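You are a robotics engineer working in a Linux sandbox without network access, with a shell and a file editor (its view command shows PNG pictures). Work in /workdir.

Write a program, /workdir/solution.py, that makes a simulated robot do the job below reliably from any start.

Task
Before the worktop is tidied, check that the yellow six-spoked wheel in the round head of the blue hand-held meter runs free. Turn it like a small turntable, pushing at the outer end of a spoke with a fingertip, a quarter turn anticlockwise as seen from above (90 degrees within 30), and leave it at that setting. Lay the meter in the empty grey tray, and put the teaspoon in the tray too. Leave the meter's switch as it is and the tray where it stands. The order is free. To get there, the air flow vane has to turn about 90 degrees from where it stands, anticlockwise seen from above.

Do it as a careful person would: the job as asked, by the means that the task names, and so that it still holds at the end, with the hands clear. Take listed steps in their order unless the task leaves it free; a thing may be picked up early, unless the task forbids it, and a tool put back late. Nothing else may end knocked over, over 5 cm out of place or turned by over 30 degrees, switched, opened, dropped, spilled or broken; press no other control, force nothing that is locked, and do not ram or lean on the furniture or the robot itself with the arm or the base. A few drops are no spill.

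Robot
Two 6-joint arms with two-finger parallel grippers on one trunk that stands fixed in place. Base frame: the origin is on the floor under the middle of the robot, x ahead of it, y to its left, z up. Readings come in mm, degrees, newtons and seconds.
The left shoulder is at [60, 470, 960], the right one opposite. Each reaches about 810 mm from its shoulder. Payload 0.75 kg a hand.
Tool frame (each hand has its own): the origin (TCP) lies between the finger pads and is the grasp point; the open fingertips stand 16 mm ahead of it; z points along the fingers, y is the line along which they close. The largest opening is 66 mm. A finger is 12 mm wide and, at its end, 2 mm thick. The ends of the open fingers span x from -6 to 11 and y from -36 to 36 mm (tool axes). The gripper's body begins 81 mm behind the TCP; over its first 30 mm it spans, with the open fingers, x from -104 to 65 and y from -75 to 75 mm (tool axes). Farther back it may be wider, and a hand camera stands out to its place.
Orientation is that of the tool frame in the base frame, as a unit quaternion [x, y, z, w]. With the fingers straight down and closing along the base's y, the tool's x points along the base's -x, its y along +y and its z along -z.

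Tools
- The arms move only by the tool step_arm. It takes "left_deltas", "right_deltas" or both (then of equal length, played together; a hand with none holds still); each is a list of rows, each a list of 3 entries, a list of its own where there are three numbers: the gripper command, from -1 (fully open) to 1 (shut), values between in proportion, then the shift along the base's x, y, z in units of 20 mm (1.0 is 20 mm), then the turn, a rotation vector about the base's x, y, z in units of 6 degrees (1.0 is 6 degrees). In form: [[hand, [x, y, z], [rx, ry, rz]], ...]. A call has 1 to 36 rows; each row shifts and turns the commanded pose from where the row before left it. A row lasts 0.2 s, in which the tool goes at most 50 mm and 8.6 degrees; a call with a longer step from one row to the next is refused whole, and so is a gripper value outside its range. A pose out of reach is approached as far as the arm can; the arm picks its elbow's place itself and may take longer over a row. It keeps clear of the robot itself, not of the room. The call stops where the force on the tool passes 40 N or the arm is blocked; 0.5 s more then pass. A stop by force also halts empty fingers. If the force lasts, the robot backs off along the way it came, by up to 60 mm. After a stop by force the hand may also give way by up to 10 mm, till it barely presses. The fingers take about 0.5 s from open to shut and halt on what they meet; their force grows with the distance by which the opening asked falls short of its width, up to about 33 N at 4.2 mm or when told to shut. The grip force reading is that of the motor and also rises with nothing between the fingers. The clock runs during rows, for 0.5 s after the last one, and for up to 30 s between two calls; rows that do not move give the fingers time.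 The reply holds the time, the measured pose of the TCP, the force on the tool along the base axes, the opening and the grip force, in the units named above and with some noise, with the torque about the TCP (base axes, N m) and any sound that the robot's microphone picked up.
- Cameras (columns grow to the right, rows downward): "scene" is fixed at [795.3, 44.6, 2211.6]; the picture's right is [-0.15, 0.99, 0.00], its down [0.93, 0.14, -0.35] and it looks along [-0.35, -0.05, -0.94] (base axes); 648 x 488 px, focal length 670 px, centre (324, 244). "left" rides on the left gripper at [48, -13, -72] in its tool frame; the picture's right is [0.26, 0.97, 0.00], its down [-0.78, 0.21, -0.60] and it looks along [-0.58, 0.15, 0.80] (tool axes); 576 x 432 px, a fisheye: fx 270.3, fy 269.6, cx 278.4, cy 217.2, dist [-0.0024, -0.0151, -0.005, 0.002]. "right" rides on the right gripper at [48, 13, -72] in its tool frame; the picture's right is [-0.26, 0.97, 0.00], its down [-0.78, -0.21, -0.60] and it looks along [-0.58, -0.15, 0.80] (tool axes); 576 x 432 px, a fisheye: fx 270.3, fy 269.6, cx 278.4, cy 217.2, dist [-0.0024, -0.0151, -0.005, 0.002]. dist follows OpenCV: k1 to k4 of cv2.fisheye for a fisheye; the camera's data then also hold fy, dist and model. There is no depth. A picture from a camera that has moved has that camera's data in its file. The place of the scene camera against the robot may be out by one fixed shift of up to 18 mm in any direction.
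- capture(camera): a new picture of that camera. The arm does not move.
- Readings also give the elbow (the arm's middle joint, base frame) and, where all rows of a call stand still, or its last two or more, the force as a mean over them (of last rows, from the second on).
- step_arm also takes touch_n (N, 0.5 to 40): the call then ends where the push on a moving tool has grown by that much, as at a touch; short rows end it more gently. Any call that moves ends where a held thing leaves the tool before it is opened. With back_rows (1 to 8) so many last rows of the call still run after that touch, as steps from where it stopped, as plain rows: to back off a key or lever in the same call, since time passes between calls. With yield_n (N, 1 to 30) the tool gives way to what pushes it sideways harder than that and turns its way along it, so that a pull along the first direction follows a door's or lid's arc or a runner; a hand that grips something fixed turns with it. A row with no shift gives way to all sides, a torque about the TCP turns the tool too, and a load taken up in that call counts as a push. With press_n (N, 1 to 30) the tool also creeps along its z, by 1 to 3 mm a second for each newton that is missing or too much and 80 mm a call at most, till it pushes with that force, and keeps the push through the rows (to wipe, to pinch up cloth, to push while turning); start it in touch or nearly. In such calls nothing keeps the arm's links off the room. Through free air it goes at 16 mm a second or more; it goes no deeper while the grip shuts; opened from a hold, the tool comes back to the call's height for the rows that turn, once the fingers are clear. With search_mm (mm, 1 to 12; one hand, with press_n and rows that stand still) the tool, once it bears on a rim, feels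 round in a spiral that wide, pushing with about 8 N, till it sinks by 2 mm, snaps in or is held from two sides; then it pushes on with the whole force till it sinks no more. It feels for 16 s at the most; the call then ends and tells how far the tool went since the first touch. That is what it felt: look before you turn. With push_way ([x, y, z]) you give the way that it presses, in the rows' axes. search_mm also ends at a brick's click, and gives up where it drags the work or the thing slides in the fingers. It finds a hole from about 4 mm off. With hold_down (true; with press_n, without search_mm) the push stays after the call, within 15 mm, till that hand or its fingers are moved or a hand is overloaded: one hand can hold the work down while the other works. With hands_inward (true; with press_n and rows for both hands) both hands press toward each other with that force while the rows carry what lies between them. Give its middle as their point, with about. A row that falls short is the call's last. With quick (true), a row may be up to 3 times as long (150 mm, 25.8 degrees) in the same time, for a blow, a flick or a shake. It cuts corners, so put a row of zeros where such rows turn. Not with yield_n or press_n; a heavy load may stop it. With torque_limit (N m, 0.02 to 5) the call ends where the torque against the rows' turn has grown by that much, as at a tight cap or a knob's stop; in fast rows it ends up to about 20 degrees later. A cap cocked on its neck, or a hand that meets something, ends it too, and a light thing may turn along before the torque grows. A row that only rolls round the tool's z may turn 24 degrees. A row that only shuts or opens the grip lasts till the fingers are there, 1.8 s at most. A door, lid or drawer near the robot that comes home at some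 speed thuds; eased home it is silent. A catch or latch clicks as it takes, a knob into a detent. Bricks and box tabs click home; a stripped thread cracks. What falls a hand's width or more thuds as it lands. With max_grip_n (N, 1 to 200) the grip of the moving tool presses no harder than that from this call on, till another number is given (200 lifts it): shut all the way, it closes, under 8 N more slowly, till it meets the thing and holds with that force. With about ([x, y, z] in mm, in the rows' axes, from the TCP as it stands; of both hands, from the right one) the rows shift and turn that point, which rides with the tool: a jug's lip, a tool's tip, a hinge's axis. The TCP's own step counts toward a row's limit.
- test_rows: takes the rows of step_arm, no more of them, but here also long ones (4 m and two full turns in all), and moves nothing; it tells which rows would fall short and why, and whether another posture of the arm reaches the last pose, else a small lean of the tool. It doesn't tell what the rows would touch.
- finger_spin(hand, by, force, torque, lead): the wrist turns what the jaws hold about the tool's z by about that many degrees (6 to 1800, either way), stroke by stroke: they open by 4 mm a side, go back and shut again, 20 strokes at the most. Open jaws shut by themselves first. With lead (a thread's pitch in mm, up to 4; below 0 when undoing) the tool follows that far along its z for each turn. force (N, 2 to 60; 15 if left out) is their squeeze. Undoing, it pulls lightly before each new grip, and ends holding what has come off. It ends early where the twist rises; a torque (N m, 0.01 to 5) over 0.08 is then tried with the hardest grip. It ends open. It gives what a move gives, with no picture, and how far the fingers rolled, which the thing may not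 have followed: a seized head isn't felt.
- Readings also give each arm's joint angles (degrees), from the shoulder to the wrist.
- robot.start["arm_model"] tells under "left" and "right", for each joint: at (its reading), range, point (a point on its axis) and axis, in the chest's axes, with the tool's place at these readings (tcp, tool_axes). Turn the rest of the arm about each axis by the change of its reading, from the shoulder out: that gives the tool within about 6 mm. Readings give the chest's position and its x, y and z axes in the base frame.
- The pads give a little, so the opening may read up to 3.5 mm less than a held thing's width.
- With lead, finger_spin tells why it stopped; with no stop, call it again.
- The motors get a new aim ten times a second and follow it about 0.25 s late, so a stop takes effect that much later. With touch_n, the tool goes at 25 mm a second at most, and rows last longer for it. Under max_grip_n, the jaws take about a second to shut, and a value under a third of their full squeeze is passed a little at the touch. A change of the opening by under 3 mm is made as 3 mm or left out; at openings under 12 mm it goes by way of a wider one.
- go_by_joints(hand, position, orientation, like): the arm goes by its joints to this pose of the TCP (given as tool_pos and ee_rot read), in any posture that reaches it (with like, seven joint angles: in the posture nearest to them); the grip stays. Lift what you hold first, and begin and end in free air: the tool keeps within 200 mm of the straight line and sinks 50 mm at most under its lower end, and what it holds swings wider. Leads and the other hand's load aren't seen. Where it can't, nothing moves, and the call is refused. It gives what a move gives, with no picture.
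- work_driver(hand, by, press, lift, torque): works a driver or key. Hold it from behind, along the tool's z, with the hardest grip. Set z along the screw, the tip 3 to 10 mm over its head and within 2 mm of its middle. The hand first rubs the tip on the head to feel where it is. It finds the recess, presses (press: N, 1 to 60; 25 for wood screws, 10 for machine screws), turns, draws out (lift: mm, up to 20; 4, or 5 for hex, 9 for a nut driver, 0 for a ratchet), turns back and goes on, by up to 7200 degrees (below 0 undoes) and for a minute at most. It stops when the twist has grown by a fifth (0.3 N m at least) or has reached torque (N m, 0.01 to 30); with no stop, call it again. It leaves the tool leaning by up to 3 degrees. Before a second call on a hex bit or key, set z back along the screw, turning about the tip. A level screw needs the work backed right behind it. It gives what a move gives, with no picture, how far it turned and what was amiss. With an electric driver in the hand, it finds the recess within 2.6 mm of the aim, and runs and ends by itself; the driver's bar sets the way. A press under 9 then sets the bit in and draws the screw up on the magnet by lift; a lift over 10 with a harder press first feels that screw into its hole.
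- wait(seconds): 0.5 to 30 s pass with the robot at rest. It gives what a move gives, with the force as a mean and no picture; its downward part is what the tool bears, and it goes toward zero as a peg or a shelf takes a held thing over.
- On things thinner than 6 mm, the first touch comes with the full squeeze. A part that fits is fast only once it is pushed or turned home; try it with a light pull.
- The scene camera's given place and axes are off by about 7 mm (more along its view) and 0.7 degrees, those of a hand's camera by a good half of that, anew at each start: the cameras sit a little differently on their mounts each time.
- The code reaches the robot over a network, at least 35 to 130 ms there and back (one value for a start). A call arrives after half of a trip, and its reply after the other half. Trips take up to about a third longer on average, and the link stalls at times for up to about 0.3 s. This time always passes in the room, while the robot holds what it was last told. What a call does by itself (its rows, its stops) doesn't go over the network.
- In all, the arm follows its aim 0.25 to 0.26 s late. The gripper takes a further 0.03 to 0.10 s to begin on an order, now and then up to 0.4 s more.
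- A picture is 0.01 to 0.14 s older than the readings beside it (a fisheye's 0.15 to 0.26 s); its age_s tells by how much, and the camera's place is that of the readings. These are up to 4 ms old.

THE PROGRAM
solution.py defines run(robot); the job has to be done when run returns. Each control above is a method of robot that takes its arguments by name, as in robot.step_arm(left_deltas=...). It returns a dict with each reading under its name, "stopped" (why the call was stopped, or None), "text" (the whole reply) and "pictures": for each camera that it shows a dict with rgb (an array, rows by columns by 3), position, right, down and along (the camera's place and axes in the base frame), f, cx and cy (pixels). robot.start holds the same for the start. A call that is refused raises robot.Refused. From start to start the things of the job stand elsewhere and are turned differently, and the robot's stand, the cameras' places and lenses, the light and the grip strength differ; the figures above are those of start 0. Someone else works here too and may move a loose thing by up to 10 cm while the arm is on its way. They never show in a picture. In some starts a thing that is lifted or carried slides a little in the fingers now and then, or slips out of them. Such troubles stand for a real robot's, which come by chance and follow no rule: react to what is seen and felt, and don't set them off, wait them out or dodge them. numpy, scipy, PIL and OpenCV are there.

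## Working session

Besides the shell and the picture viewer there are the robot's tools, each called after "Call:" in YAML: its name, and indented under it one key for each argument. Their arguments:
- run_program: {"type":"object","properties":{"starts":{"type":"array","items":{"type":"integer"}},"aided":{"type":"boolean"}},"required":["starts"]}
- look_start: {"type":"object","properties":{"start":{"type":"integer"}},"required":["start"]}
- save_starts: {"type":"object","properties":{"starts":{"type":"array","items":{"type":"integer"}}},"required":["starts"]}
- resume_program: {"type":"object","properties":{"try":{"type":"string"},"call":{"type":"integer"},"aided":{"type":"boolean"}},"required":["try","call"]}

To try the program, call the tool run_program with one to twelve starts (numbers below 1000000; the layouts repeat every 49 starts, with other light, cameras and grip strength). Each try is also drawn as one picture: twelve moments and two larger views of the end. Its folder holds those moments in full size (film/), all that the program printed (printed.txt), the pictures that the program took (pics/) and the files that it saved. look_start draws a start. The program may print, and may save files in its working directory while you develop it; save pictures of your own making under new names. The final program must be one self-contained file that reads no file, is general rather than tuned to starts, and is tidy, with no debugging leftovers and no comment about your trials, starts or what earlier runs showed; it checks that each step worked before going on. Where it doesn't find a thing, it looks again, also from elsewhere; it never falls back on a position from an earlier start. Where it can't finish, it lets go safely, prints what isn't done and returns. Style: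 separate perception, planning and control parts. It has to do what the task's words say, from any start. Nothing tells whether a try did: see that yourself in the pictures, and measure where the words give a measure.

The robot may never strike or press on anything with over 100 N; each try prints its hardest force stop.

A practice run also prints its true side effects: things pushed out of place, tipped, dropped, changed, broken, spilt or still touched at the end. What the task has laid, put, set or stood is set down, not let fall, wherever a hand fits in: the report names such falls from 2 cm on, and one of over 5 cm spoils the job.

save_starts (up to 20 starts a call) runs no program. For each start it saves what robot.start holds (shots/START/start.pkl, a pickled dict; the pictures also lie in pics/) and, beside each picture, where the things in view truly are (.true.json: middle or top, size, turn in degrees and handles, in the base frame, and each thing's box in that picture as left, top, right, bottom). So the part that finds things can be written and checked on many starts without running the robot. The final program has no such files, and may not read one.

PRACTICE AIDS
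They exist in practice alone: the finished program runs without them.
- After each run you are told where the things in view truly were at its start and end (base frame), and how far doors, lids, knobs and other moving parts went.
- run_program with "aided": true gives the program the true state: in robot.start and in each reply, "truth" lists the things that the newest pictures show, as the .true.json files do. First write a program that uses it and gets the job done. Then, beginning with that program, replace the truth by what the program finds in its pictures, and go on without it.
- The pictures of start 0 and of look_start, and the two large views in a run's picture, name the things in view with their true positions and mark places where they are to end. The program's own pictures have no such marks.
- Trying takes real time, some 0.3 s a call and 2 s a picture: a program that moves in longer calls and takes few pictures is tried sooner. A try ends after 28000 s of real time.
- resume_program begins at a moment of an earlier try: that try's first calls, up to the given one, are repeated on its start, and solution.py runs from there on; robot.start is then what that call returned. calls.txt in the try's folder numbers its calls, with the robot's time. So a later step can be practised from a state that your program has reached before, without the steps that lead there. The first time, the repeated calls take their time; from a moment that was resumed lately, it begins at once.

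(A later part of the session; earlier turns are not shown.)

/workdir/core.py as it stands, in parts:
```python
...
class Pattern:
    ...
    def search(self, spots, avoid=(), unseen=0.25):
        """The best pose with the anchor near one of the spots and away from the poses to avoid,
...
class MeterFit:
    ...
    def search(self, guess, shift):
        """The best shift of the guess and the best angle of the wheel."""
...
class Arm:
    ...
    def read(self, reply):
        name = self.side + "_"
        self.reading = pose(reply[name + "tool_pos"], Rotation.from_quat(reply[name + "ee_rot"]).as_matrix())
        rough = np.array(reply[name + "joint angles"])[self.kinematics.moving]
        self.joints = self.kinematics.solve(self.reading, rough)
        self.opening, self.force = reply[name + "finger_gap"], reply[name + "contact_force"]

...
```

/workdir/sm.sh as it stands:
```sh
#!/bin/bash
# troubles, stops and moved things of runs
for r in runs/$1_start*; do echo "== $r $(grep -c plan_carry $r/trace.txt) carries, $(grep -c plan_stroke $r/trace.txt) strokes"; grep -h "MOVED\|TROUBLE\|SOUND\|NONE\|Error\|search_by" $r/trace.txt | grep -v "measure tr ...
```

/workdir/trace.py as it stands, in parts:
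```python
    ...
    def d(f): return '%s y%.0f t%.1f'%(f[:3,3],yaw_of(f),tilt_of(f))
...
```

Call:
run_program:
  starts: [83,84,85,86,56,57,60,61,62,67]
  aided: true

```text
start 83: the program ran to its end; ended at 285 s after 194 calls; force stops 0; side effects: none; picture: runs/029_start83/film.png
truly, at the start (base frame, mm): air flow vane middle [438.0, 135.0, 925.0], turned to -0.0 degrees (shut 0.0, open 360.0); air flow meter middle [450.0, 196.0, 929.0], turned 169.0 degrees; door kit tray top [348.0, -150.0, 918.0], turned 177.0 degrees; teaspoon middle [406.0, -420.0, 922.0], turned 166.0 degrees; door kit tray middle [348.0, -150.0, 935.0], turned 177.0 degrees; air flow meter switch middle [462.0, 255.0, 956.0], turned to -0.0 degrees (shut 0.0, open 50.0); second wood screw middle [600.0, 60.0, 973.0], slid to -0.0 (shut 0.0, open 20.0); first wood screw middle [600.0, 160.0, 973.0], slid to -0.0 (shut 0.0, open 20.0); fixing rail middle [600.0, 60.0, 938.0], turned -90.0 degrees; oak knob middle [555.0, 260.0, 929.0], turned -90.0 degrees; first panel cam middle [585.0, -270.0, 933.0], turned to 0.0 degrees (shut 0.0, open 180.0)
truly, at the end (base frame, mm): air flow vane middle [285.0, -165.0, 929.0], turned to 83.4 degrees (shut 0.0, open 360.0); air flow meter middle [346.0, -168.0, 933.0], turned 88.0 degrees; door kit tray top [348.0, -150.0, 918.0], turned 177.0 degrees; teaspoon middle [348.0, -111.0, 926.0], turned 177.0 degrees; cabinet leg middle [580.0, 580.0, 955.0], turned -90.0 degrees; moisture meter switch middle [597.0, -626.0, 956.0], turned to -0.0 degrees (shut 0.0, open 50.0); battery pack middle [608.0, 421.0, 951.0], turned -85.0 degrees; second panel cam middle [585.0, -390.0, 933.0], turned to 0.0 degrees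 (shut 0.0, open 180.0); moisture meter middle [637.0, -631.0, 929.0], turned -98.0 degrees
truly, parts that move: air flow vane turns from 0 (shut) to 360 (open) degrees: -0 at the start, -0 to 83.4 on the way, 83.4 at the end; air flow meter switch turns from 0 (shut) to 50 (open) degrees: -0 at the start, -0 to -0 on the way, -0 at the end; second wood screw slides from 0 (shut) to 20 (open) mm: -0 at the start, -0 to -0 on the way, -0 at the end; first wood screw slides from 0 (shut) to 20 (open) mm: -0 at the start, -0 to -0 on the way, -0 at the end; first panel cam turns from 0 (shut) to 180 (open) degrees: 0 at the start, 0 to 0 on the way, 0 at the end; moisture meter switch turns from 0 (shut) to 50 (open) degrees: -0 at the start, -0 to -0 on the way, -0 at the end; second panel cam turns from 0 (shut) to 180 (open) degrees: 0 at the start, 0 to 0 on the way, 0 at the end; driver battery release key turns from 0 (shut) to 14 (open) degrees: -0 at the start, -0 to -0 on the way, -0 at the end
t 285 calls 194 wheel 83.5

start 84: the program ran to its end; ended at 211 s after 148 calls; force stops 0; side effects: none; picture: runs/029_start84/film.png
truly, at the start (base frame, mm): air flow vane middle [350.0, 192.0, 925.0], turned to -0.0 degrees (shut 0.0, open 360.0); air flow meter middle [344.0, 131.0, 929.0], turned -6.0 degrees; door kit tray top [404.0, -87.0, 918.0], turned -88.0 degrees; teaspoon middle [444.0, -287.0, 922.0], turned 134.0 degrees; air flow meter switch middle [338.0, 71.0, 956.0], turned to -0.0 degrees (shut 0.0, open 50.0); door kit tray middle [404.0, -87.0, 935.0], turned -88.0 degrees; first wood screw middle [600.0, 160.0, 973.0], slid to -0.0 (shut 0.0, open 20.0); second wood screw middle [600.0, 60.0, 973.0], slid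 to -0.0 (shut 0.0, open 20.0); oak knob middle [555.0, 260.0, 929.0], turned -90.0 degrees; third wood screw middle [600.0, -40.0, 953.0], slid to 20.5 (shut 0.0, open 20.0); fixing rail middle [600.0, 60.0, 938.0], turned -90.0 degrees; first panel cam middle [585.0, -270.0, 933.0], turned to 0.0 degrees (shut 0.0, open 180.0); first standing dowel middle [660.0, -210.0, 946.0], slid to 0.0 (shut 0.0, open 11.0)
truly, at the end (base frame, mm): air flow vane middle [389.0, -29.0, 929.0], turned to 94.0 degrees (shut 0.0, open 360.0); air flow meter middle [392.0, -90.0, 933.0], turned 3.0 degrees; door kit tray top [404.0, -87.0, 918.0], turned -88.0 degrees; teaspoon middle [443.0, -90.0, 926.0], turned 92.0 degrees; moisture meter switch middle [597.0, -625.0, 956.0], turned to -0.0 degrees (shut 0.0, open 50.0); battery pack middle [608.0, 421.0, 951.0], turned -85.0 degrees; moisture meter middle [638.0, -631.0, 929.0], turned -98.0 degrees
truly, parts that move: air flow vane turns from 0 (shut) to 360 (open) degrees: -0 at the start, -1.7 to 94 on the way, 94 at the end; air flow meter switch turns from 0 (shut) to 50 (open) degrees: -0 at the start, -0 to -0 on the way, -0 at the end; first wood screw slides from 0 (shut) to 20 (open) mm: -0 at the start, -0 to -0 on the way, -0 at the end; second wood screw slides from 0 (shut) to 20 (open) mm: -0 at the start, -0 to -0 on the way, -0 at the end; third wood screw slides from 0 (shut) to 20 (open) mm: 20.5 at the start, 20.5 to 20.5 on the way, 20.5 at the end; first panel cam turns from 0 (shut) to 180 (open) degrees: 0 at the start, 0 to 0 on the way, 0 at the end; first standing dowel slides from 0 (shut) to 11 (open) mm: 0 at the start, 0 to 0 on the way, 0 at the end; moisture meter switch turns from 0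 (shut) to 50 (open) degrees: -0 at the start, -0 to -0 on the way, -0 at the end
t 211 calls 148 wheel 93.3

start 85: the program ran to its end; ended at 234 s after 156 calls; force stops 0; side effects: none; picture: runs/029_start85/film.png
truly, at the start (base frame, mm): air flow vane middle [316.0, 394.0, 925.0], turned to -0.0 degrees (shut 0.0, open 360.0); air flow meter middle [308.0, 334.0, 929.0], turned -7.0 degrees; door kit tray top [354.0, -32.0, 918.0], turned 162.0 degrees; teaspoon middle [451.0, -304.0, 922.0], turned -57.0 degrees; air flow meter switch middle [301.0, 274.0, 956.0], turned to -0.0 degrees (shut 0.0, open 50.0); door kit tray middle [354.0, -32.0, 935.0], turned 162.0 degrees; oak knob middle [555.0, 310.0, 929.0], turned -90.0 degrees; first wood screw middle [600.0, 210.0, 973.0], slid to -0.0 (shut 0.0, open 20.0); second wood screw middle [600.0, 110.0, 973.0], slid to -0.0 (shut 0.0, open 20.0); fixing rail middle [600.0, 110.0, 938.0], turned -90.0 degrees; third wood screw middle [600.0, 10.0, 953.0], slid to 20.5 (shut 0.0, open 20.0); driver battery release key middle [611.0, 414.0, 951.0], turned to -0.0 degrees (shut 0.0, open 14.0); battery pack middle [608.0, 471.0, 951.0], turned -85.0 degrees; first panel cam middle [585.0, -220.0, 933.0], turned to 0.0 degrees (shut 0.0, open 180.0); cross screwdriver middle [700.0, 90.0, 929.0], turned -87.0 degrees; first standing dowel middle [660.0, -160.0, 946.0], slid to 0.0 (shut 0.0, open 11.0)
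truly, at the end (base frame, mm): air flow vane middle [425.0, -30.0, 929.0], turned to 95.9 degrees (shut 0.0, open 360.0); air flow meter middle [367.0, -11.0, 933.0], turned -108.0 degrees; door kit tray top [354.0, -32.0, 918.0], turned 162.0 degrees; teaspoon middle [349.0, -63.0, 926.0], turned 159.0 degrees; moisture meter switch middle [597.0, -575.0, 956.0], turned to -0.0 degrees (shut 0.0, open 50.0); battery pack middle [608.0, 471.0, 951.0], turned -85.0 degrees; moisture meter middle [638.0, -581.0, 929.0], turned -98.0 degrees; driver battery release key middle [611.0, 414.0, 951.0], turned to -0.0 degrees (shut 0.0, open 14.0)
truly, parts that move: air flow vane turns from 0 (shut) to 360 (open) degrees: -0 at the start, -4.7 to 95.9 on the way, 95.9 at the end; air flow meter switch turns from 0 (shut) to 50 (open) degrees: -0 at the start, -0 to -0 on the way, -0 at the end; first wood screw slides from 0 (shut) to 20 (open) mm: -0 at the start, -0 to -0 on the way, -0 at the end; second wood screw slides from 0 (shut) to 20 (open) mm: -0 at the start, -0 to -0 on the way, -0 at the end; third wood screw slides from 0 (shut) to 20 (open) mm: 20.5 at the start, 20.5 to 20.5 on the way, 20.5 at the end; driver battery release key turns from 0 (shut) to 14 (open) degrees: -0 at the start, -0 to -0 on the way, -0 at the end; first panel cam turns from 0 (shut) to 180 (open) degrees: 0 at the start, 0 to 0 on the way, 0 at the end; first standing dowel slides from 0 (shut) to 11 (open) mm: 0 at the start, 0 to 0 on the way, 0 at the end
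Trouble: the teaspoon was lost from sight.
t 234 calls 156 wheel 95.4

start 86: the program ran to its end; ended at 210 s after 147 calls; force stops 0; side effects: none; picture: runs/029_start86/film.png
truly, at the start (base frame, mm): air flow vane middle [473.0, 242.0, 925.0], turned to -0.0 degrees (shut 0.0, open 360.0); air flow meter middle [503.0, 295.0, 929.0], turned 151.0 degrees; door kit tray top [453.0, 7.0, 918.0], turned 125.0 degrees; teaspoon middle [498.0, -297.0, 922.0], turned -110.0 degrees; door kit tray middle [453.0, 7.0, 935.0], turned 125.0 degrees; air flow meter switch middle [532.0, 348.0, 956.0], turned to -0.0 degrees (shut 0.0, open 50.0); first wood screw middle [650.0, 210.0, 973.0], slid to -0.0 (shut 0.0, open 20.0); oak knob middle [605.0, 310.0, 929.0], turned -90.0 degrees; second wood screw middle [650.0, 110.0, 973.0], slid to -0.0 (shut 0.0, open 20.0); fixing rail middle [650.0, 110.0, 938.0], turned -90.0 degrees; first panel cam middle [635.0, -220.0, 933.0], turned to 0.0 degrees (shut 0.0, open 180.0)
truly, at the end (base frame, mm): air flow vane middle [515.0, -24.0, 929.0], turned to 92.1 degrees (shut 0.0, open 360.0); air flow meter middle [478.0, 25.0, 933.0], turned -143.0 degrees; door kit tray top [453.0, 7.0, 918.0], turned 125.0 degrees; teaspoon middle [434.0, -8.0, 926.0], turned 126.0 degrees; moisture meter switch middle [647.0, -576.0, 956.0], turned to -0.0 degrees (shut 0.0, open 50.0)
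truly, parts that move: air flow vane turns from 0 (shut) to 360 (open) degrees: -0 at the start, -0 to 92.1 on the way, 92.1 at the end; air flow meter switch turns from 0 (shut) to 50 (open) degrees: -0 at the start, -0 to -0 on the way, -0 at the end; first wood screw slides from 0 (shut) to 20 (open) mm: -0 at the start, -0 to -0 on the way, -0 at the end; second wood screw slides from 0 (shut) to 20 (open) mm: -0 at the start, -0 to -0 on the way, -0 at the end; first panel cam turns from 0 (shut) to 180 (open) degrees: 0 at the start, 0 to 0 on the way, 0 at the end; moisture meter switch turns from 0 (shut) to 50 (open) degrees: -0 at the start, -0 to -0 on the way, -0 at the end; driver battery release key turns from 0 (shut) to 14 (open) degrees: -0 at the start, -0 to -0 on the way, -0 at the end; cordless driver trigger slides from 0 (shut) to 7 (open) mm: -0 at the start, -0 to -0 on the way, -0 at the end
t 210 calls 147 wheel 92.1

start 56: the program ran to its end; ended at 278 s after 192 calls; force stops 0; side effects: none; picture: runs/029_start56/film.png
truly, at the start (base frame, mm): air flow vane middle [513.0, 240.0, 925.0], turned to -0.0 degrees (shut 0.0, open 360.0); air flow meter middle [452.0, 231.0, 929.0], turned -82.0 degrees; door kit tray top [475.0, -104.0, 918.0], turned -91.0 degrees; teaspoon middle [398.0, -342.0, 922.0], turned -62.0 degrees; door kit tray middle [475.0, -104.0, 935.0], turned -91.0 degrees; screw carton middle [650.0, 700.0, 942.0], turned -82.0 degrees; cabinet leg middle [630.0, 580.0, 955.0], turned -90.0 degrees; air flow meter switch middle [393.0, 222.0, 956.0], turned to -0.0 degrees (shut 0.0, open 50.0); first panel cam middle [635.0, -270.0, 933.0], turned to 0.0 degrees (shut 0.0, open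 180.0); fixing rail middle [650.0, 60.0, 938.0], turned -90.0 degrees
truly, at the end (base frame, mm): air flow vane middle [461.0, -33.0, 929.0], turned to 87.0 degrees (shut 0.0, open 360.0); air flow meter middle [460.0, -95.0, 933.0], turned -1.0 degrees; door kit tray top [475.0, -104.0, 918.0], turned -91.0 degrees; teaspoon middle [505.0, -97.0, 926.0], turned 92.0 degrees; moisture meter switch middle [647.0, -625.0, 956.0], turned to -0.0 degrees (shut 0.0, open 50.0)
truly, parts that move: air flow vane turns from 0 (shut) to 360 (open) degrees: -0 at the start, -11.8 to 87 on the way, 87 at the end; air flow meter switch turns from 0 (shut) to 50 (open) degrees: -0 at the start, -0 to -0 on the way, -0 at the end; first panel cam turns from 0 (shut) to 180 (open) degrees: 0 at the start, 0 to 0 on the way, 0 at the end; moisture meter switch turns from 0 (shut) to 50 (open) degrees: -0 at the start, -0 to -0 on the way, -0 at the end; first wood screw slides from 0 (shut) to 20 (open) mm: -0 at the start, -0 to -0 on the way, -0 at the end; second wood screw slides from 0 (shut) to 20 (open) mm: -0 at the start, -0 to -0 on the way, -0 at the end; driver battery release key turns from 0 (shut) to 14 (open) degrees: -0 at the start, -0 to -0 on the way, -0 at the end; driver chuck turns from 0 (shut) to 360 (open) degrees: -0 at the start, -0 to -0 on the way, -0 at the end
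t 278 calls 192 wheel 86.5

start 57: the program ran to its end; ended at 205 s after 143 calls; force stops 0; side effects: none; picture: runs/029_start57/film.png
truly, at the start (base frame, mm): air flow vane middle [328.0, 148.0, 925.0], turned to -0.0 degrees (shut 0.0, open 360.0); air flow meter middle [385.0, 170.0, 929.0], turned 111.0 degrees; door kit tray top [484.0, -71.0, 918.0], turned 96.0 degrees; teaspoon middle [453.0, -291.0, 922.0], turned 162.0 degrees; air flow meter switch middle [441.0, 192.0, 956.0], turned to -0.0 degrees (shut 0.0, open 50.0); door kit tray middle [484.0, -71.0, 935.0], turned 96.0 degrees; second wood screw middle [650.0, 110.0, 973.0], slid to -0.0 (shut 0.0, open 20.0); first wood screw middle [650.0, 210.0, 973.0], slid to -0.0 (shut 0.0, open 20.0); fixing rail middle [650.0, 110.0, 938.0], turned -90.0 degrees; first panel cam middle [635.0, -220.0, 933.0], turned to 0.0 degrees (shut 0.0, open 180.0); third wood screw middle [650.0, 10.0, 953.0], slid to 20.5 (shut 0.0, open 20.0); oak knob middle [605.0, 310.0, 929.0], turned -90.0 degrees
truly, at the end (base frame, mm): air flow vane middle [477.0, -130.0, 929.0], turned to 95.1 degrees (shut 0.0, open 360.0); air flow meter middle [476.0, -69.0, 933.0], turned -179.0 degrees; door kit tray top [484.0, -71.0, 918.0], turned 96.0 degrees; teaspoon middle [539.0, -72.0, 926.0], turned 97.0 degrees; cabinet leg middle [630.0, 630.0, 955.0], turned -90.0 degrees; moisture meter switch middle [647.0, -576.0, 956.0], turned to -0.0 degrees (shut 0.0, open 50.0)
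truly, parts that move: air flow vane turns from 0 (shut) to 360 (open) degrees: -0 at the start, -0.5 to 95.1 on the way, 95.1 at the end; air flow meter switch turns from 0 (shut) to 50 (open) degrees: -0 at the start, -0 to -0 on the way, -0 at the end; second wood screw slides from 0 (shut) to 20 (open) mm: -0 at the start, -0 to -0 on the way, -0 at the end; first wood screw slides from 0 (shut) to 20 (open) mm: -0 at the start, -0 to -0 on the way, -0 at the end; first panel cam turns from 0 (shut) to 180 (open) degrees: 0 at the start, 0 to 0 on the way, 0 at the end; third wood screw slides from 0 (shut) to 20 (open) mm: 20.5 at the start, 20.5 to 20.5 on the way, 20.5 at the end; driver battery release key turns from 0 (shut) to 14 (open) degrees: -0 at the start, -0 to -0 on the way, -0 at the end; first standing dowel slides from 0 (shut) to 11 (open) mm: 0 at the start, 0 to 0 on the way, 0 at the end
t 205 calls 143 wheel 94.9

start 60: the program ran to its end; ended at 221 s after 147 calls; force stops 0; side effects: none; picture: runs/029_start60/film.png
truly, at the start (base frame, mm): air flow vane middle [425.0, 170.0, 925.0], turned to -0.0 degrees (shut 0.0, open 360.0); air flow meter middle [486.0, 159.0, 929.0], turned 80.0 degrees; door kit tray top [452.0, -34.0, 918.0], turned 2.0 degrees; teaspoon middle [409.0, -279.0, 922.0], turned -165.0 degrees; door kit tray middle [452.0, -34.0, 935.0], turned 2.0 degrees; air flow meter switch middle [545.0, 149.0, 956.0], turned to -0.0 degrees (shut 0.0, open 50.0); second wood screw middle [650.0, 110.0, 973.0], slid to -0.0 (shut 0.0, open 20.0); first panel cam middle [635.0, -220.0, 933.0], turned to 0.0 degrees (shut 0.0, open 180.0); first wood screw middle [650.0, 210.0, 973.0], slid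 to -0.0 (shut 0.0, open 20.0); fixing rail middle [650.0, 110.0, 938.0], turned -90.0 degrees; oak knob middle [605.0, 310.0, 929.0], turned -90.0 degrees
truly, at the end (base frame, mm): air flow vane middle [400.0, -22.0, 929.0], turned to 90.9 degrees (shut 0.0, open 360.0); air flow meter middle [461.0, -19.0, 933.0], turned 93.0 degrees; door kit tray top [452.0, -34.0, 918.0], turned 2.0 degrees; teaspoon middle [458.0, -78.0, 926.0], turned -1.0 degrees; cabinet leg middle [630.0, 630.0, 955.0], turned -90.0 degrees; moisture meter switch middle [647.0, -576.0, 956.0], turned to -0.0 degrees (shut 0.0, open 50.0)
truly, parts that move: air flow vane turns from 0 (shut) to 360 (open) degrees: -0 at the start, -0 to 90.9 on the way, 90.9 at the end; air flow meter switch turns from 0 (shut) to 50 (open) degrees: -0 at the start, -0 to -0 on the way, -0 at the end; second wood screw slides from 0 (shut) to 20 (open) mm: -0 at the start, -0 to -0 on the way, -0 at the end; first panel cam turns from 0 (shut) to 180 (open) degrees: 0 at the start, 0 to 0 on the way, 0 at the end; first wood screw slides from 0 (shut) to 20 (open) mm: -0 at the start, -0 to -0 on the way, -0 at the end; driver battery release key turns from 0 (shut) to 14 (open) degrees: -0 at the start, -0 to -0 on the way, -0 at the end; cordless driver trigger slides from 0 (shut) to 7 (open) mm: -0 at the start, -0 to -0 on the way, -0 at the end; first standing dowel slides from 0 (shut) to 11 (open) mm: 0 at the start, 0 to 0 on the way, 0 at the end
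t 221 calls 147 wheel 90.6

start 61: the program ran to its end; ended at 349 s after 238 calls; force stops 0; side effects: none; picture: runs/029_start61/film.png
truly, at the start (base frame, mm): air flow vane middle [458.0, 246.0, 925.0], turned to -0.0 degrees (shut 0.0, open 360.0); air flow meter middle [483.0, 190.0, 929.0], turned 24.0 degrees; door kit tray top [473.0, -78.0, 918.0], turned -96.0 degrees; teaspoon middle [461.0, -405.0, 922.0], turned 34.0 degrees; door kit tray middle [473.0, -78.0, 935.0], turned -96.0 degrees; screw carton middle [650.0, 600.0, 942.0], turned -82.0 degrees; air flow meter switch middle [508.0, 135.0, 956.0], turned to -0.0 degrees (shut 0.0, open 50.0); cabinet leg middle [630.0, 480.0, 955.0], turned -90.0 degrees; second wood screw middle [650.0, -40.0, 973.0], slid to -0.0 (shut 0.0, open 20.0); third wood screw middle [650.0, -140.0, 953.0], slid to 20.5 (shut 0.0, open 20.0); fixing rail middle [650.0, -40.0, 938.0], turned -90.0 degrees; first wood screw middle [650.0, 60.0, 973.0], slid to -0.0 (shut 0.0, open 20.0)
truly, at the end (base frame, mm): air flow vane middle [463.0, -137.0, 929.0], turned to 85.8 degrees (shut 0.0, open 360.0); air flow meter middle [468.0, -76.0, 933.0], turned 175.0 degrees; door kit tray top [474.0, -78.0, 918.0], turned -96.0 degrees; teaspoon middle [512.0, -78.0, 926.0], turned 87.0 degrees; second panel cam middle [635.0, -490.0, 933.0], turned to 0.0 degrees (shut 0.0, open 180.0)
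truly, parts that move: air flow vane turns from 0 (shut) to 360 (open) degrees: -0 at the start, -3.2 to 85.8 on the way, 85.8 at the end; air flow meter switch turns from 0 (shut) to 50 (open) degrees: -0 at the start, -0 to 0.1 on the way, -0 at the end; second wood screw slides from 0 (shut) to 20 (open) mm: -0 at the start, -0 to -0 on the way, -0 at the end; third wood screw slides from 0 (shut) to 20 (open) mm: 20.5 at the start, 20.5 to 20.5 on the way, 20.5 at the end; first wood screw slides from 0 (shut) to 20 (open) mm: -0 at the start, -0 to -0 on the way, -0 at the end; second panel cam turns from 0 (shut) to 180 (open) degrees: 0 at the start, 0 to 0 on the way, 0 at the end; driver chuck turns from 0 (shut) to 360 (open) degrees: -0 at the start, -0 to -0 on the way, -0 at the end; driver battery release key turns from 0 (shut) to 14 (open) degrees: -0 at the start, -0 to -0 on the way, -0 at the end
Trouble: stopped in row 7 (left hand): the held thing left the tool; the commanded pose is now the measured one.
Trouble: the teaspoon was lost from sight.
t 349 calls 238 wheel 85.8

start 62: the program ran to its end; ended at 217 s after 142 calls; force stops 0; side effects: none; picture: runs/029_start62/film.png
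truly, at the start (base frame, mm): air flow vane middle [427.0, 201.0, 925.0], turned to -0.0 degrees (shut 0.0, open 360.0); air flow meter middle [419.0, 140.0, 929.0], turned -7.0 degrees; door kit tray top [396.0, -104.0, 918.0], turned 77.0 degrees; teaspoon middle [375.0, -331.0, 922.0], turned 59.0 degrees; door kit tray middle [396.0, -104.0, 935.0], turned 77.0 degrees; air flow meter switch middle [412.0, 81.0, 956.0], turned to -0.0 degrees (shut 0.0, open 50.0); oak knob middle [605.0, 260.0, 929.0], turned -90.0 degrees; first wood screw middle [650.0, 160.0, 973.0], slid to -0.0 (shut 0.0, open 20.0); second wood screw middle [650.0, 60.0, 973.0], slid to -0.0 (shut 0.0, open 20.0); fixing rail middle [650.0, 60.0, 938.0], turned -90.0 degrees; first standing dowel middle [710.0, -210.0, 946.0], slid to 0.0 (shut 0.0, open 11.0); drawer side panel middle [670.0, -330.0, 924.0], turned -90.0 degrees
truly, at the end (base frame, mm): air flow vane middle [395.0, -42.0, 929.0], turned to 87.2 degrees (shut 0.0, open 360.0); air flow meter middle [380.0, -102.0, 933.0], turned -14.0 degrees; door kit tray top [396.0, -104.0, 918.0], turned 77.0 degrees; teaspoon middle [435.0, -119.0, 926.0], turned 76.0 degrees; moisture meter switch middle [647.0, -626.0, 956.0], turned to -0.0 degrees (shut 0.0, open 50.0)
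truly, parts that move: air flow vane turns from 0 (shut) to 360 (open) degrees: -0 at the start, -0.1 to 87.2 on the way, 87.2 at the end; air flow meter switch turns from 0 (shut) to 50 (open) degrees: -0 at the start, -0 to -0 on the way, -0 at the end; first wood screw slides from 0 (shut) to 20 (open) mm: -0 at the start, -0 to -0 on the way, -0 at the end; second wood screw slides from 0 (shut) to 20 (open) mm: -0 at the start, -0 to -0 on the way, -0 at the end; first standing dowel slides from 0 (shut) to 11 (open) mm: 0 at the start, 0 to 0 on the way, 0 at the end; moisture meter switch turns from 0 (shut) to 50 (open) degrees: -0 at the start, -0 to -0 on the way, -0 at the end; driver battery release key turns from 0 (shut) to 14 (open) degrees: -0 at the start, -0 to -0 on the way, -0 at the end; cordless driver trigger slides from 0 (shut) to 7 (open) mm: -0 at the start, -0 to -0 on the way, -0 at the end
t 216 calls 142 wheel 87.0

start 67: the program ran to its end; ended at 193 s after 141 calls; force stops 0; side effects: none; picture: runs/029_start67/film.png
truly, at the start (base frame, mm): air flow vane middle [451.0, 212.0, 925.0], turned to -0.0 degrees (shut 0.0, open 360.0); air flow meter middle [398.0, 241.0, 929.0], turned -119.0 degrees; door kit tray top [400.0, -11.0, 918.0], turned -177.0 degrees; teaspoon middle [317.0, -200.0, 922.0], turned 50.0 degrees; air flow meter switch middle [345.0, 270.0, 956.0], turned to -0.0 degrees (shut 0.0, open 50.0); door kit tray middle [400.0, -11.0, 935.0], turned -177.0 degrees; oak knob middle [555.0, 310.0, 929.0], turned -90.0 degrees; first wood screw middle [600.0, 210.0, 973.0], slid to -0.0 (shut 0.0, open 20.0); second wood screw middle [600.0, 110.0, 973.0], slid to -0.0 (shut 0.0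, open 20.0); fixing rail middle [600.0, 110.0, 938.0], turned -90.0 degrees; driver battery release key middle [611.0, 413.0, 951.0], turned to -0.0 degrees (shut 0.0, open 14.0); first panel cam middle [585.0, -220.0, 933.0], turned to 0.0 degrees (shut 0.0, open 180.0); battery pack middle [608.0, 471.0, 951.0], turned -85.0 degrees; first standing dowel middle [660.0, -160.0, 946.0], slid to 0.0 (shut 0.0, open 11.0); cross screwdriver middle [700.0, 90.0, 929.0], turned -87.0 degrees; drawer side panel middle [620.0, -280.0, 924.0], turned -90.0 degrees
truly, at the end (base frame, mm): air flow vane middle [460.0, 6.0, 929.0], turned to 99.3 degrees (shut 0.0, open 360.0); air flow meter middle [399.0, 3.0, 933.0], turned -87.0 degrees; door kit tray top [400.0, -11.0, 918.0], turned -177.0 degrees; teaspoon middle [396.0, -55.0, 926.0], turned 6.0 degrees; cabinet leg middle [580.0, 630.0, 955.0], turned -90.0 degrees; moisture meter switch middle [597.0, -576.0, 956.0], turned to -0.0 degrees (shut 0.0, open 50.0); battery pack middle [608.0, 471.0, 951.0], turned -85.0 degrees; driver battery release key middle [611.0, 413.0, 951.0], turned to -0.0 degrees (shut 0.0, open 14.0); moisture meter middle [637.0, -581.0, 929.0], turned -98.0 degrees; oak knob middle [555.0, 310.0, 929.0], turned -90.0 degrees
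truly, parts that move: air flow vane turns from 0 (shut) to 360 (open) degrees: -0 at the start, -2.9 to 99.3 on the way, 99.3 at the end; air flow meter switch turns from 0 (shut) to 50 (open) degrees: -0 at the start, -0 to -0 on the way, -0 at the end; first wood screw slides from 0 (shut) to 20 (open) mm: -0 at the start, -0 to -0 on the way, -0 at the end; second wood screw slides from 0 (shut) to 20 (open) mm: -0 at the start, -0 to -0 on the way, -0 at the end; driver battery release key turns from 0 (shut) to 14 (open) degrees: -0 at the start, -0 to -0 on the way, -0 at the end; first panel cam turns from 0 (shut) to 180 (open) degrees: 0 at the start, 0 to 0 on the way, 0 at the end; first standing dowel slides from 0 (shut) to 11 (open) mm: 0 at the start, 0 to 0 on the way, 0 at the end; moisture meter switch turns from 0 (shut) to 50 (open) degrees: -0 at the start, -0 to -0 on the way, -0 at the end
t 193 calls 141 wheel 99.9
```

```bash
cd /workdir && cp -r src old/src_ctx7a && ./sm.sh 029 130 12; python an4.py 029 | cut -c1-150 | head -5;  python an4.py 029 | grep largest
```

```text
== runs/029_start56 3 carries, 1 strokes
 98.8 #69 measure meter 4 [34 4 0 6] 0.54 NONE TRUE [452. 233. 984.] 9 t0 w87.0
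168.0 #113 measure meter 4 [17 0 7 8] 0.47 NONE TRUE [406. 128. 930.] 56 t0 w87.0
170.6 #115 measure meter 4 [19 0 6 8] 0.50 NONE TRUE [408. 132. 999.] 57 t7 w87.0
175.4 #118 measure meter 4 [17 0 6 7] 0.47 NONE TRUE [466. -98. 994.] 90 t1 w87.0
177.1 #120 measure meter 4 [12 0 7 8] 0.44 NONE TRUE [458. -96. 991.] 90 t0 w87.0
== runs/029_start57 2 carries, 1 strokes
== runs/029_start60 2 carries, 1 strokes
174.9 #117 MOVED teaspoon [ 1. -8. 0.]
== runs/029_start61 5 carries, 1 strokes
172.9 #120 TROUBLE stopped in row 7 (left hand): the held thing left the tool; the commanded pose is now the measured one
266.4 #177 MOVED teaspoon [-34. -42. 0.]
266.4 #178 measure teaspoon 6 0.02 NONE TRUE [ 427. -447. 922.] 34 t18
266.4 #178 TROUBLE the teaspoon was lost from sight
300.9 #203 MOVED teaspoon [ 3. -3. 5.]
336.1 #231 measure teaspoon 30 0.23 NONE TRUE [512. -78. 926.] 87 t18
339.9 #233 search teaspoon 0.24 NONE TRUE [512. -78. 926.] 87 t18
== runs/029_start62 2 carries, 1 strokes
108.2 #69 measure meter 4 [37 7 24 31] 0.52 NONE TRUE [418. 140. 986.] 84 t1 w87.2
== runs/029_start67 2 carries, 1 strokes
156.2 #112 MOVED teaspoon [ 6. -4. 1.]
== runs/029_start83 3 carries, 1 strokes
== runs/029_start84 2 carries, 1 strokes
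== runs/029_start85 3 carries, 1 strokes
151.9 #103 MOVED teaspoon [-45. 29. 0.]
151.9 #104 measure teaspoon 6 0 NONE TRUE [ 406. -275. 922.] -62 t13
151.9 #104 TROUBLE the teaspoon was lost from sight
== runs/029_start86 2 carries, 1 strokes
10 [ 0.     0.025  2.35   9.75  14.28  16.8  ]
029_start67 l 1 22.0 103 maxstep 16 min -3 lift 10 7 unseen 0 [('15.7', '113', '1.6'), ('15.9', '121', '1.9')] -11.7   8.5  13.5
029_start56 l 1 22.0 103 maxstep 16 min -12 lift 14 0 unseen 0 [('16.1', '109', '1.3'), ('17.7', '121', '1.8')] -8.7  7.5  7.6
029_start57 l -1 -22.0 43 maxstep 15 min -0 lift 10 0 unseen 0 [('16.8', '29', '-0.8'), ('16.0', '35', '7.0')] -10.7  12.9   3. 
029_start84 l 1 22.0 43 maxstep 18 min -2 lift 8 0 unseen 0 [('16.1', '38', '-0.9'), ('16.7', '41', '4.2')] -6.2 13.5  0.1
largest steps [14, 15, 15, 15, 16, 16, 18, 21, 26, 32] back [-12, -7, -3, -3, -2, 0] unseen [0, 0, 0, 0, 0, 0, 0, 0]
```

```bash
cd /workdir && cat > an8.py <<'EOF'
import glob,re,sys,numpy as np
S=[]
for r in sorted(sum((glob.glob('runs/%s_start*'%a) for a in sys.argv[1:]),[])):
    txt=open(r+'/trace.txt').read().replace('np.float64','')
    for part in txt.split('plan_stroke')[1:]:
        head=part.split('\n')[0];part=re.split(r'survey|TROUBLE',part)[0]
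        k=re.search(r"side='(\w+)', finger=(-?\d), pitch=\(?(-?[\d.]+)\)?, start=\((-?[\d.]+)\), end=\((-?[\d.]+)",head)
        way=np.sign(float(k[5])-float(k[4]))
        T=np.array([[float(x) for x in m] for m in re.findall(r'wheel (-?[\d.]+) tip r([\d.]+) a(-?\d+) z(-?[\d.]+)',part)])
        if len(T)<5:continue
        for i in range(1,len(T)):
            if min(T[i,3],T[i-1,3])>7: continue
            S.append((way*(T[i,0]-T[i-1,0]),way*((T[i,2]-T[i-1,2]+180)%360-180),T[i-1,3],T[i,3],way*(T[i-1,0]-T[i-2,0]),float(k[3])*int(k[2])*way,len(T)-i,r[5:]))
A=np.array([s[:7] for s in S]);print(len(A))
for s in sorted(S,key=lambda s:-s[0])[:16]+sorted(S,key=lambda s:s[0])[:8]:print('dw %5.1f da %4.0f z %4.1f->%4.1f prev dw %5.1f lean %3.0f fromend %d %s'%s)
for k in (0,0.5,0.75,1):
    e=A[:,0]-k*A[:,1];print(k,np.percentile(e,[0,0.5,2,50,98,99.5,100]).round(0))
EOF
python an8.py 018 022 023 024 025 026 029
```

```text
685
dw  33.4 da   19 z  0.4->-1.5 prev dw   4.8 lean -25 fromend 7 026_start3
dw  30.9 da   18 z -0.2-> 0.6 prev dw   0.4 lean  22 fromend 8 023_start33
dw  29.2 da   13 z  0.4->-1.8 prev dw   1.3 lean -25 fromend 7 022_start3
dw  28.7 da   23 z  0.2->-0.2 prev dw   6.6 lean -25 fromend 7 024_start3
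dw  28.1 da   24 z  1.6->-0.7 prev dw  -2.9 lean  22 fromend 7 022_start22
dw  25.4 da   19 z -0.2-> 0.5 prev dw  15.2 lean  15 fromend 4 023_start24
dw  25.2 da   24 z -0.0->-0.0 prev dw   9.8 lean  22 fromend 7 023_start28
dw  25.1 da   20 z  1.7-> 1.5 prev dw  -9.0 lean  22 fromend 3 029_start85
dw  24.5 da   11 z  0.7-> 0.7 prev dw  15.3 lean  22 fromend 6 024_start33
dw  23.2 da   23 z -0.6->-0.5 prev dw  14.8 lean  22 fromend 5 023_start26
dw  23.0 da   15 z  1.7-> 2.3 prev dw   0.4 lean  22 fromend 2 018_start9
dw  22.2 da   12 z  0.8-> 0.1 prev dw   0.7 lean  22 fromend 9 029_start62
dw  21.9 da   15 z  0.9-> 0.2 prev dw   4.5 lean  22 fromend 5 029_start85
dw  21.1 da   20 z  1.2-> 0.8 prev dw  15.7 lean  22 fromend 7 022_start20
dw  20.5 da   15 z -1.2->-0.3 prev dw   9.1 lean  22 fromend 5 023_start33
dw  20.5 da   20 z -0.8->-0.1 prev dw   8.5 lean  22 fromend 5 022_start22
dw -14.5 da   11 z  0.2-> 3.4 prev dw  -0.0 lean  22 fromend 5 026_start18
dw -14.2 da    4 z -0.1-> 2.6 prev dw   0.1 lean  22 fromend 4 026_start18
dw -11.5 da   16 z  2.6-> 4.3 prev dw -14.2 lean  22 fromend 3 026_start18
dw -10.9 da   -3 z  1.6-> 4.1 prev dw  13.6 lean  22 fromend 2 018_start4
dw -10.5 da    4 z -0.1-> 4.4 prev dw  -0.1 lean  22 fromend 11 029_start56
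dw  -9.0 da   -2 z  0.2-> 1.7 prev dw  21.9 lean  22 fromend 4 029_start85
dw  -5.7 da   -6 z  6.2->-0.2 prev dw   0.0 lean  22 fromend 10 022_start17
dw  -5.5 da    2 z  4.1->22.3 prev dw -10.9 lean  22 fromend 1 018_start4
0 [-14. -11.  -3.   8.  21.  28.  33.]
0.5 [-20. -14.  -8.   4.  13.  19.  24.]
0.75 [-24. -18. -11.   2.  11.  17.  19.]
1 [-28. -23. -16.  -0.   9.  14.  18.]
```

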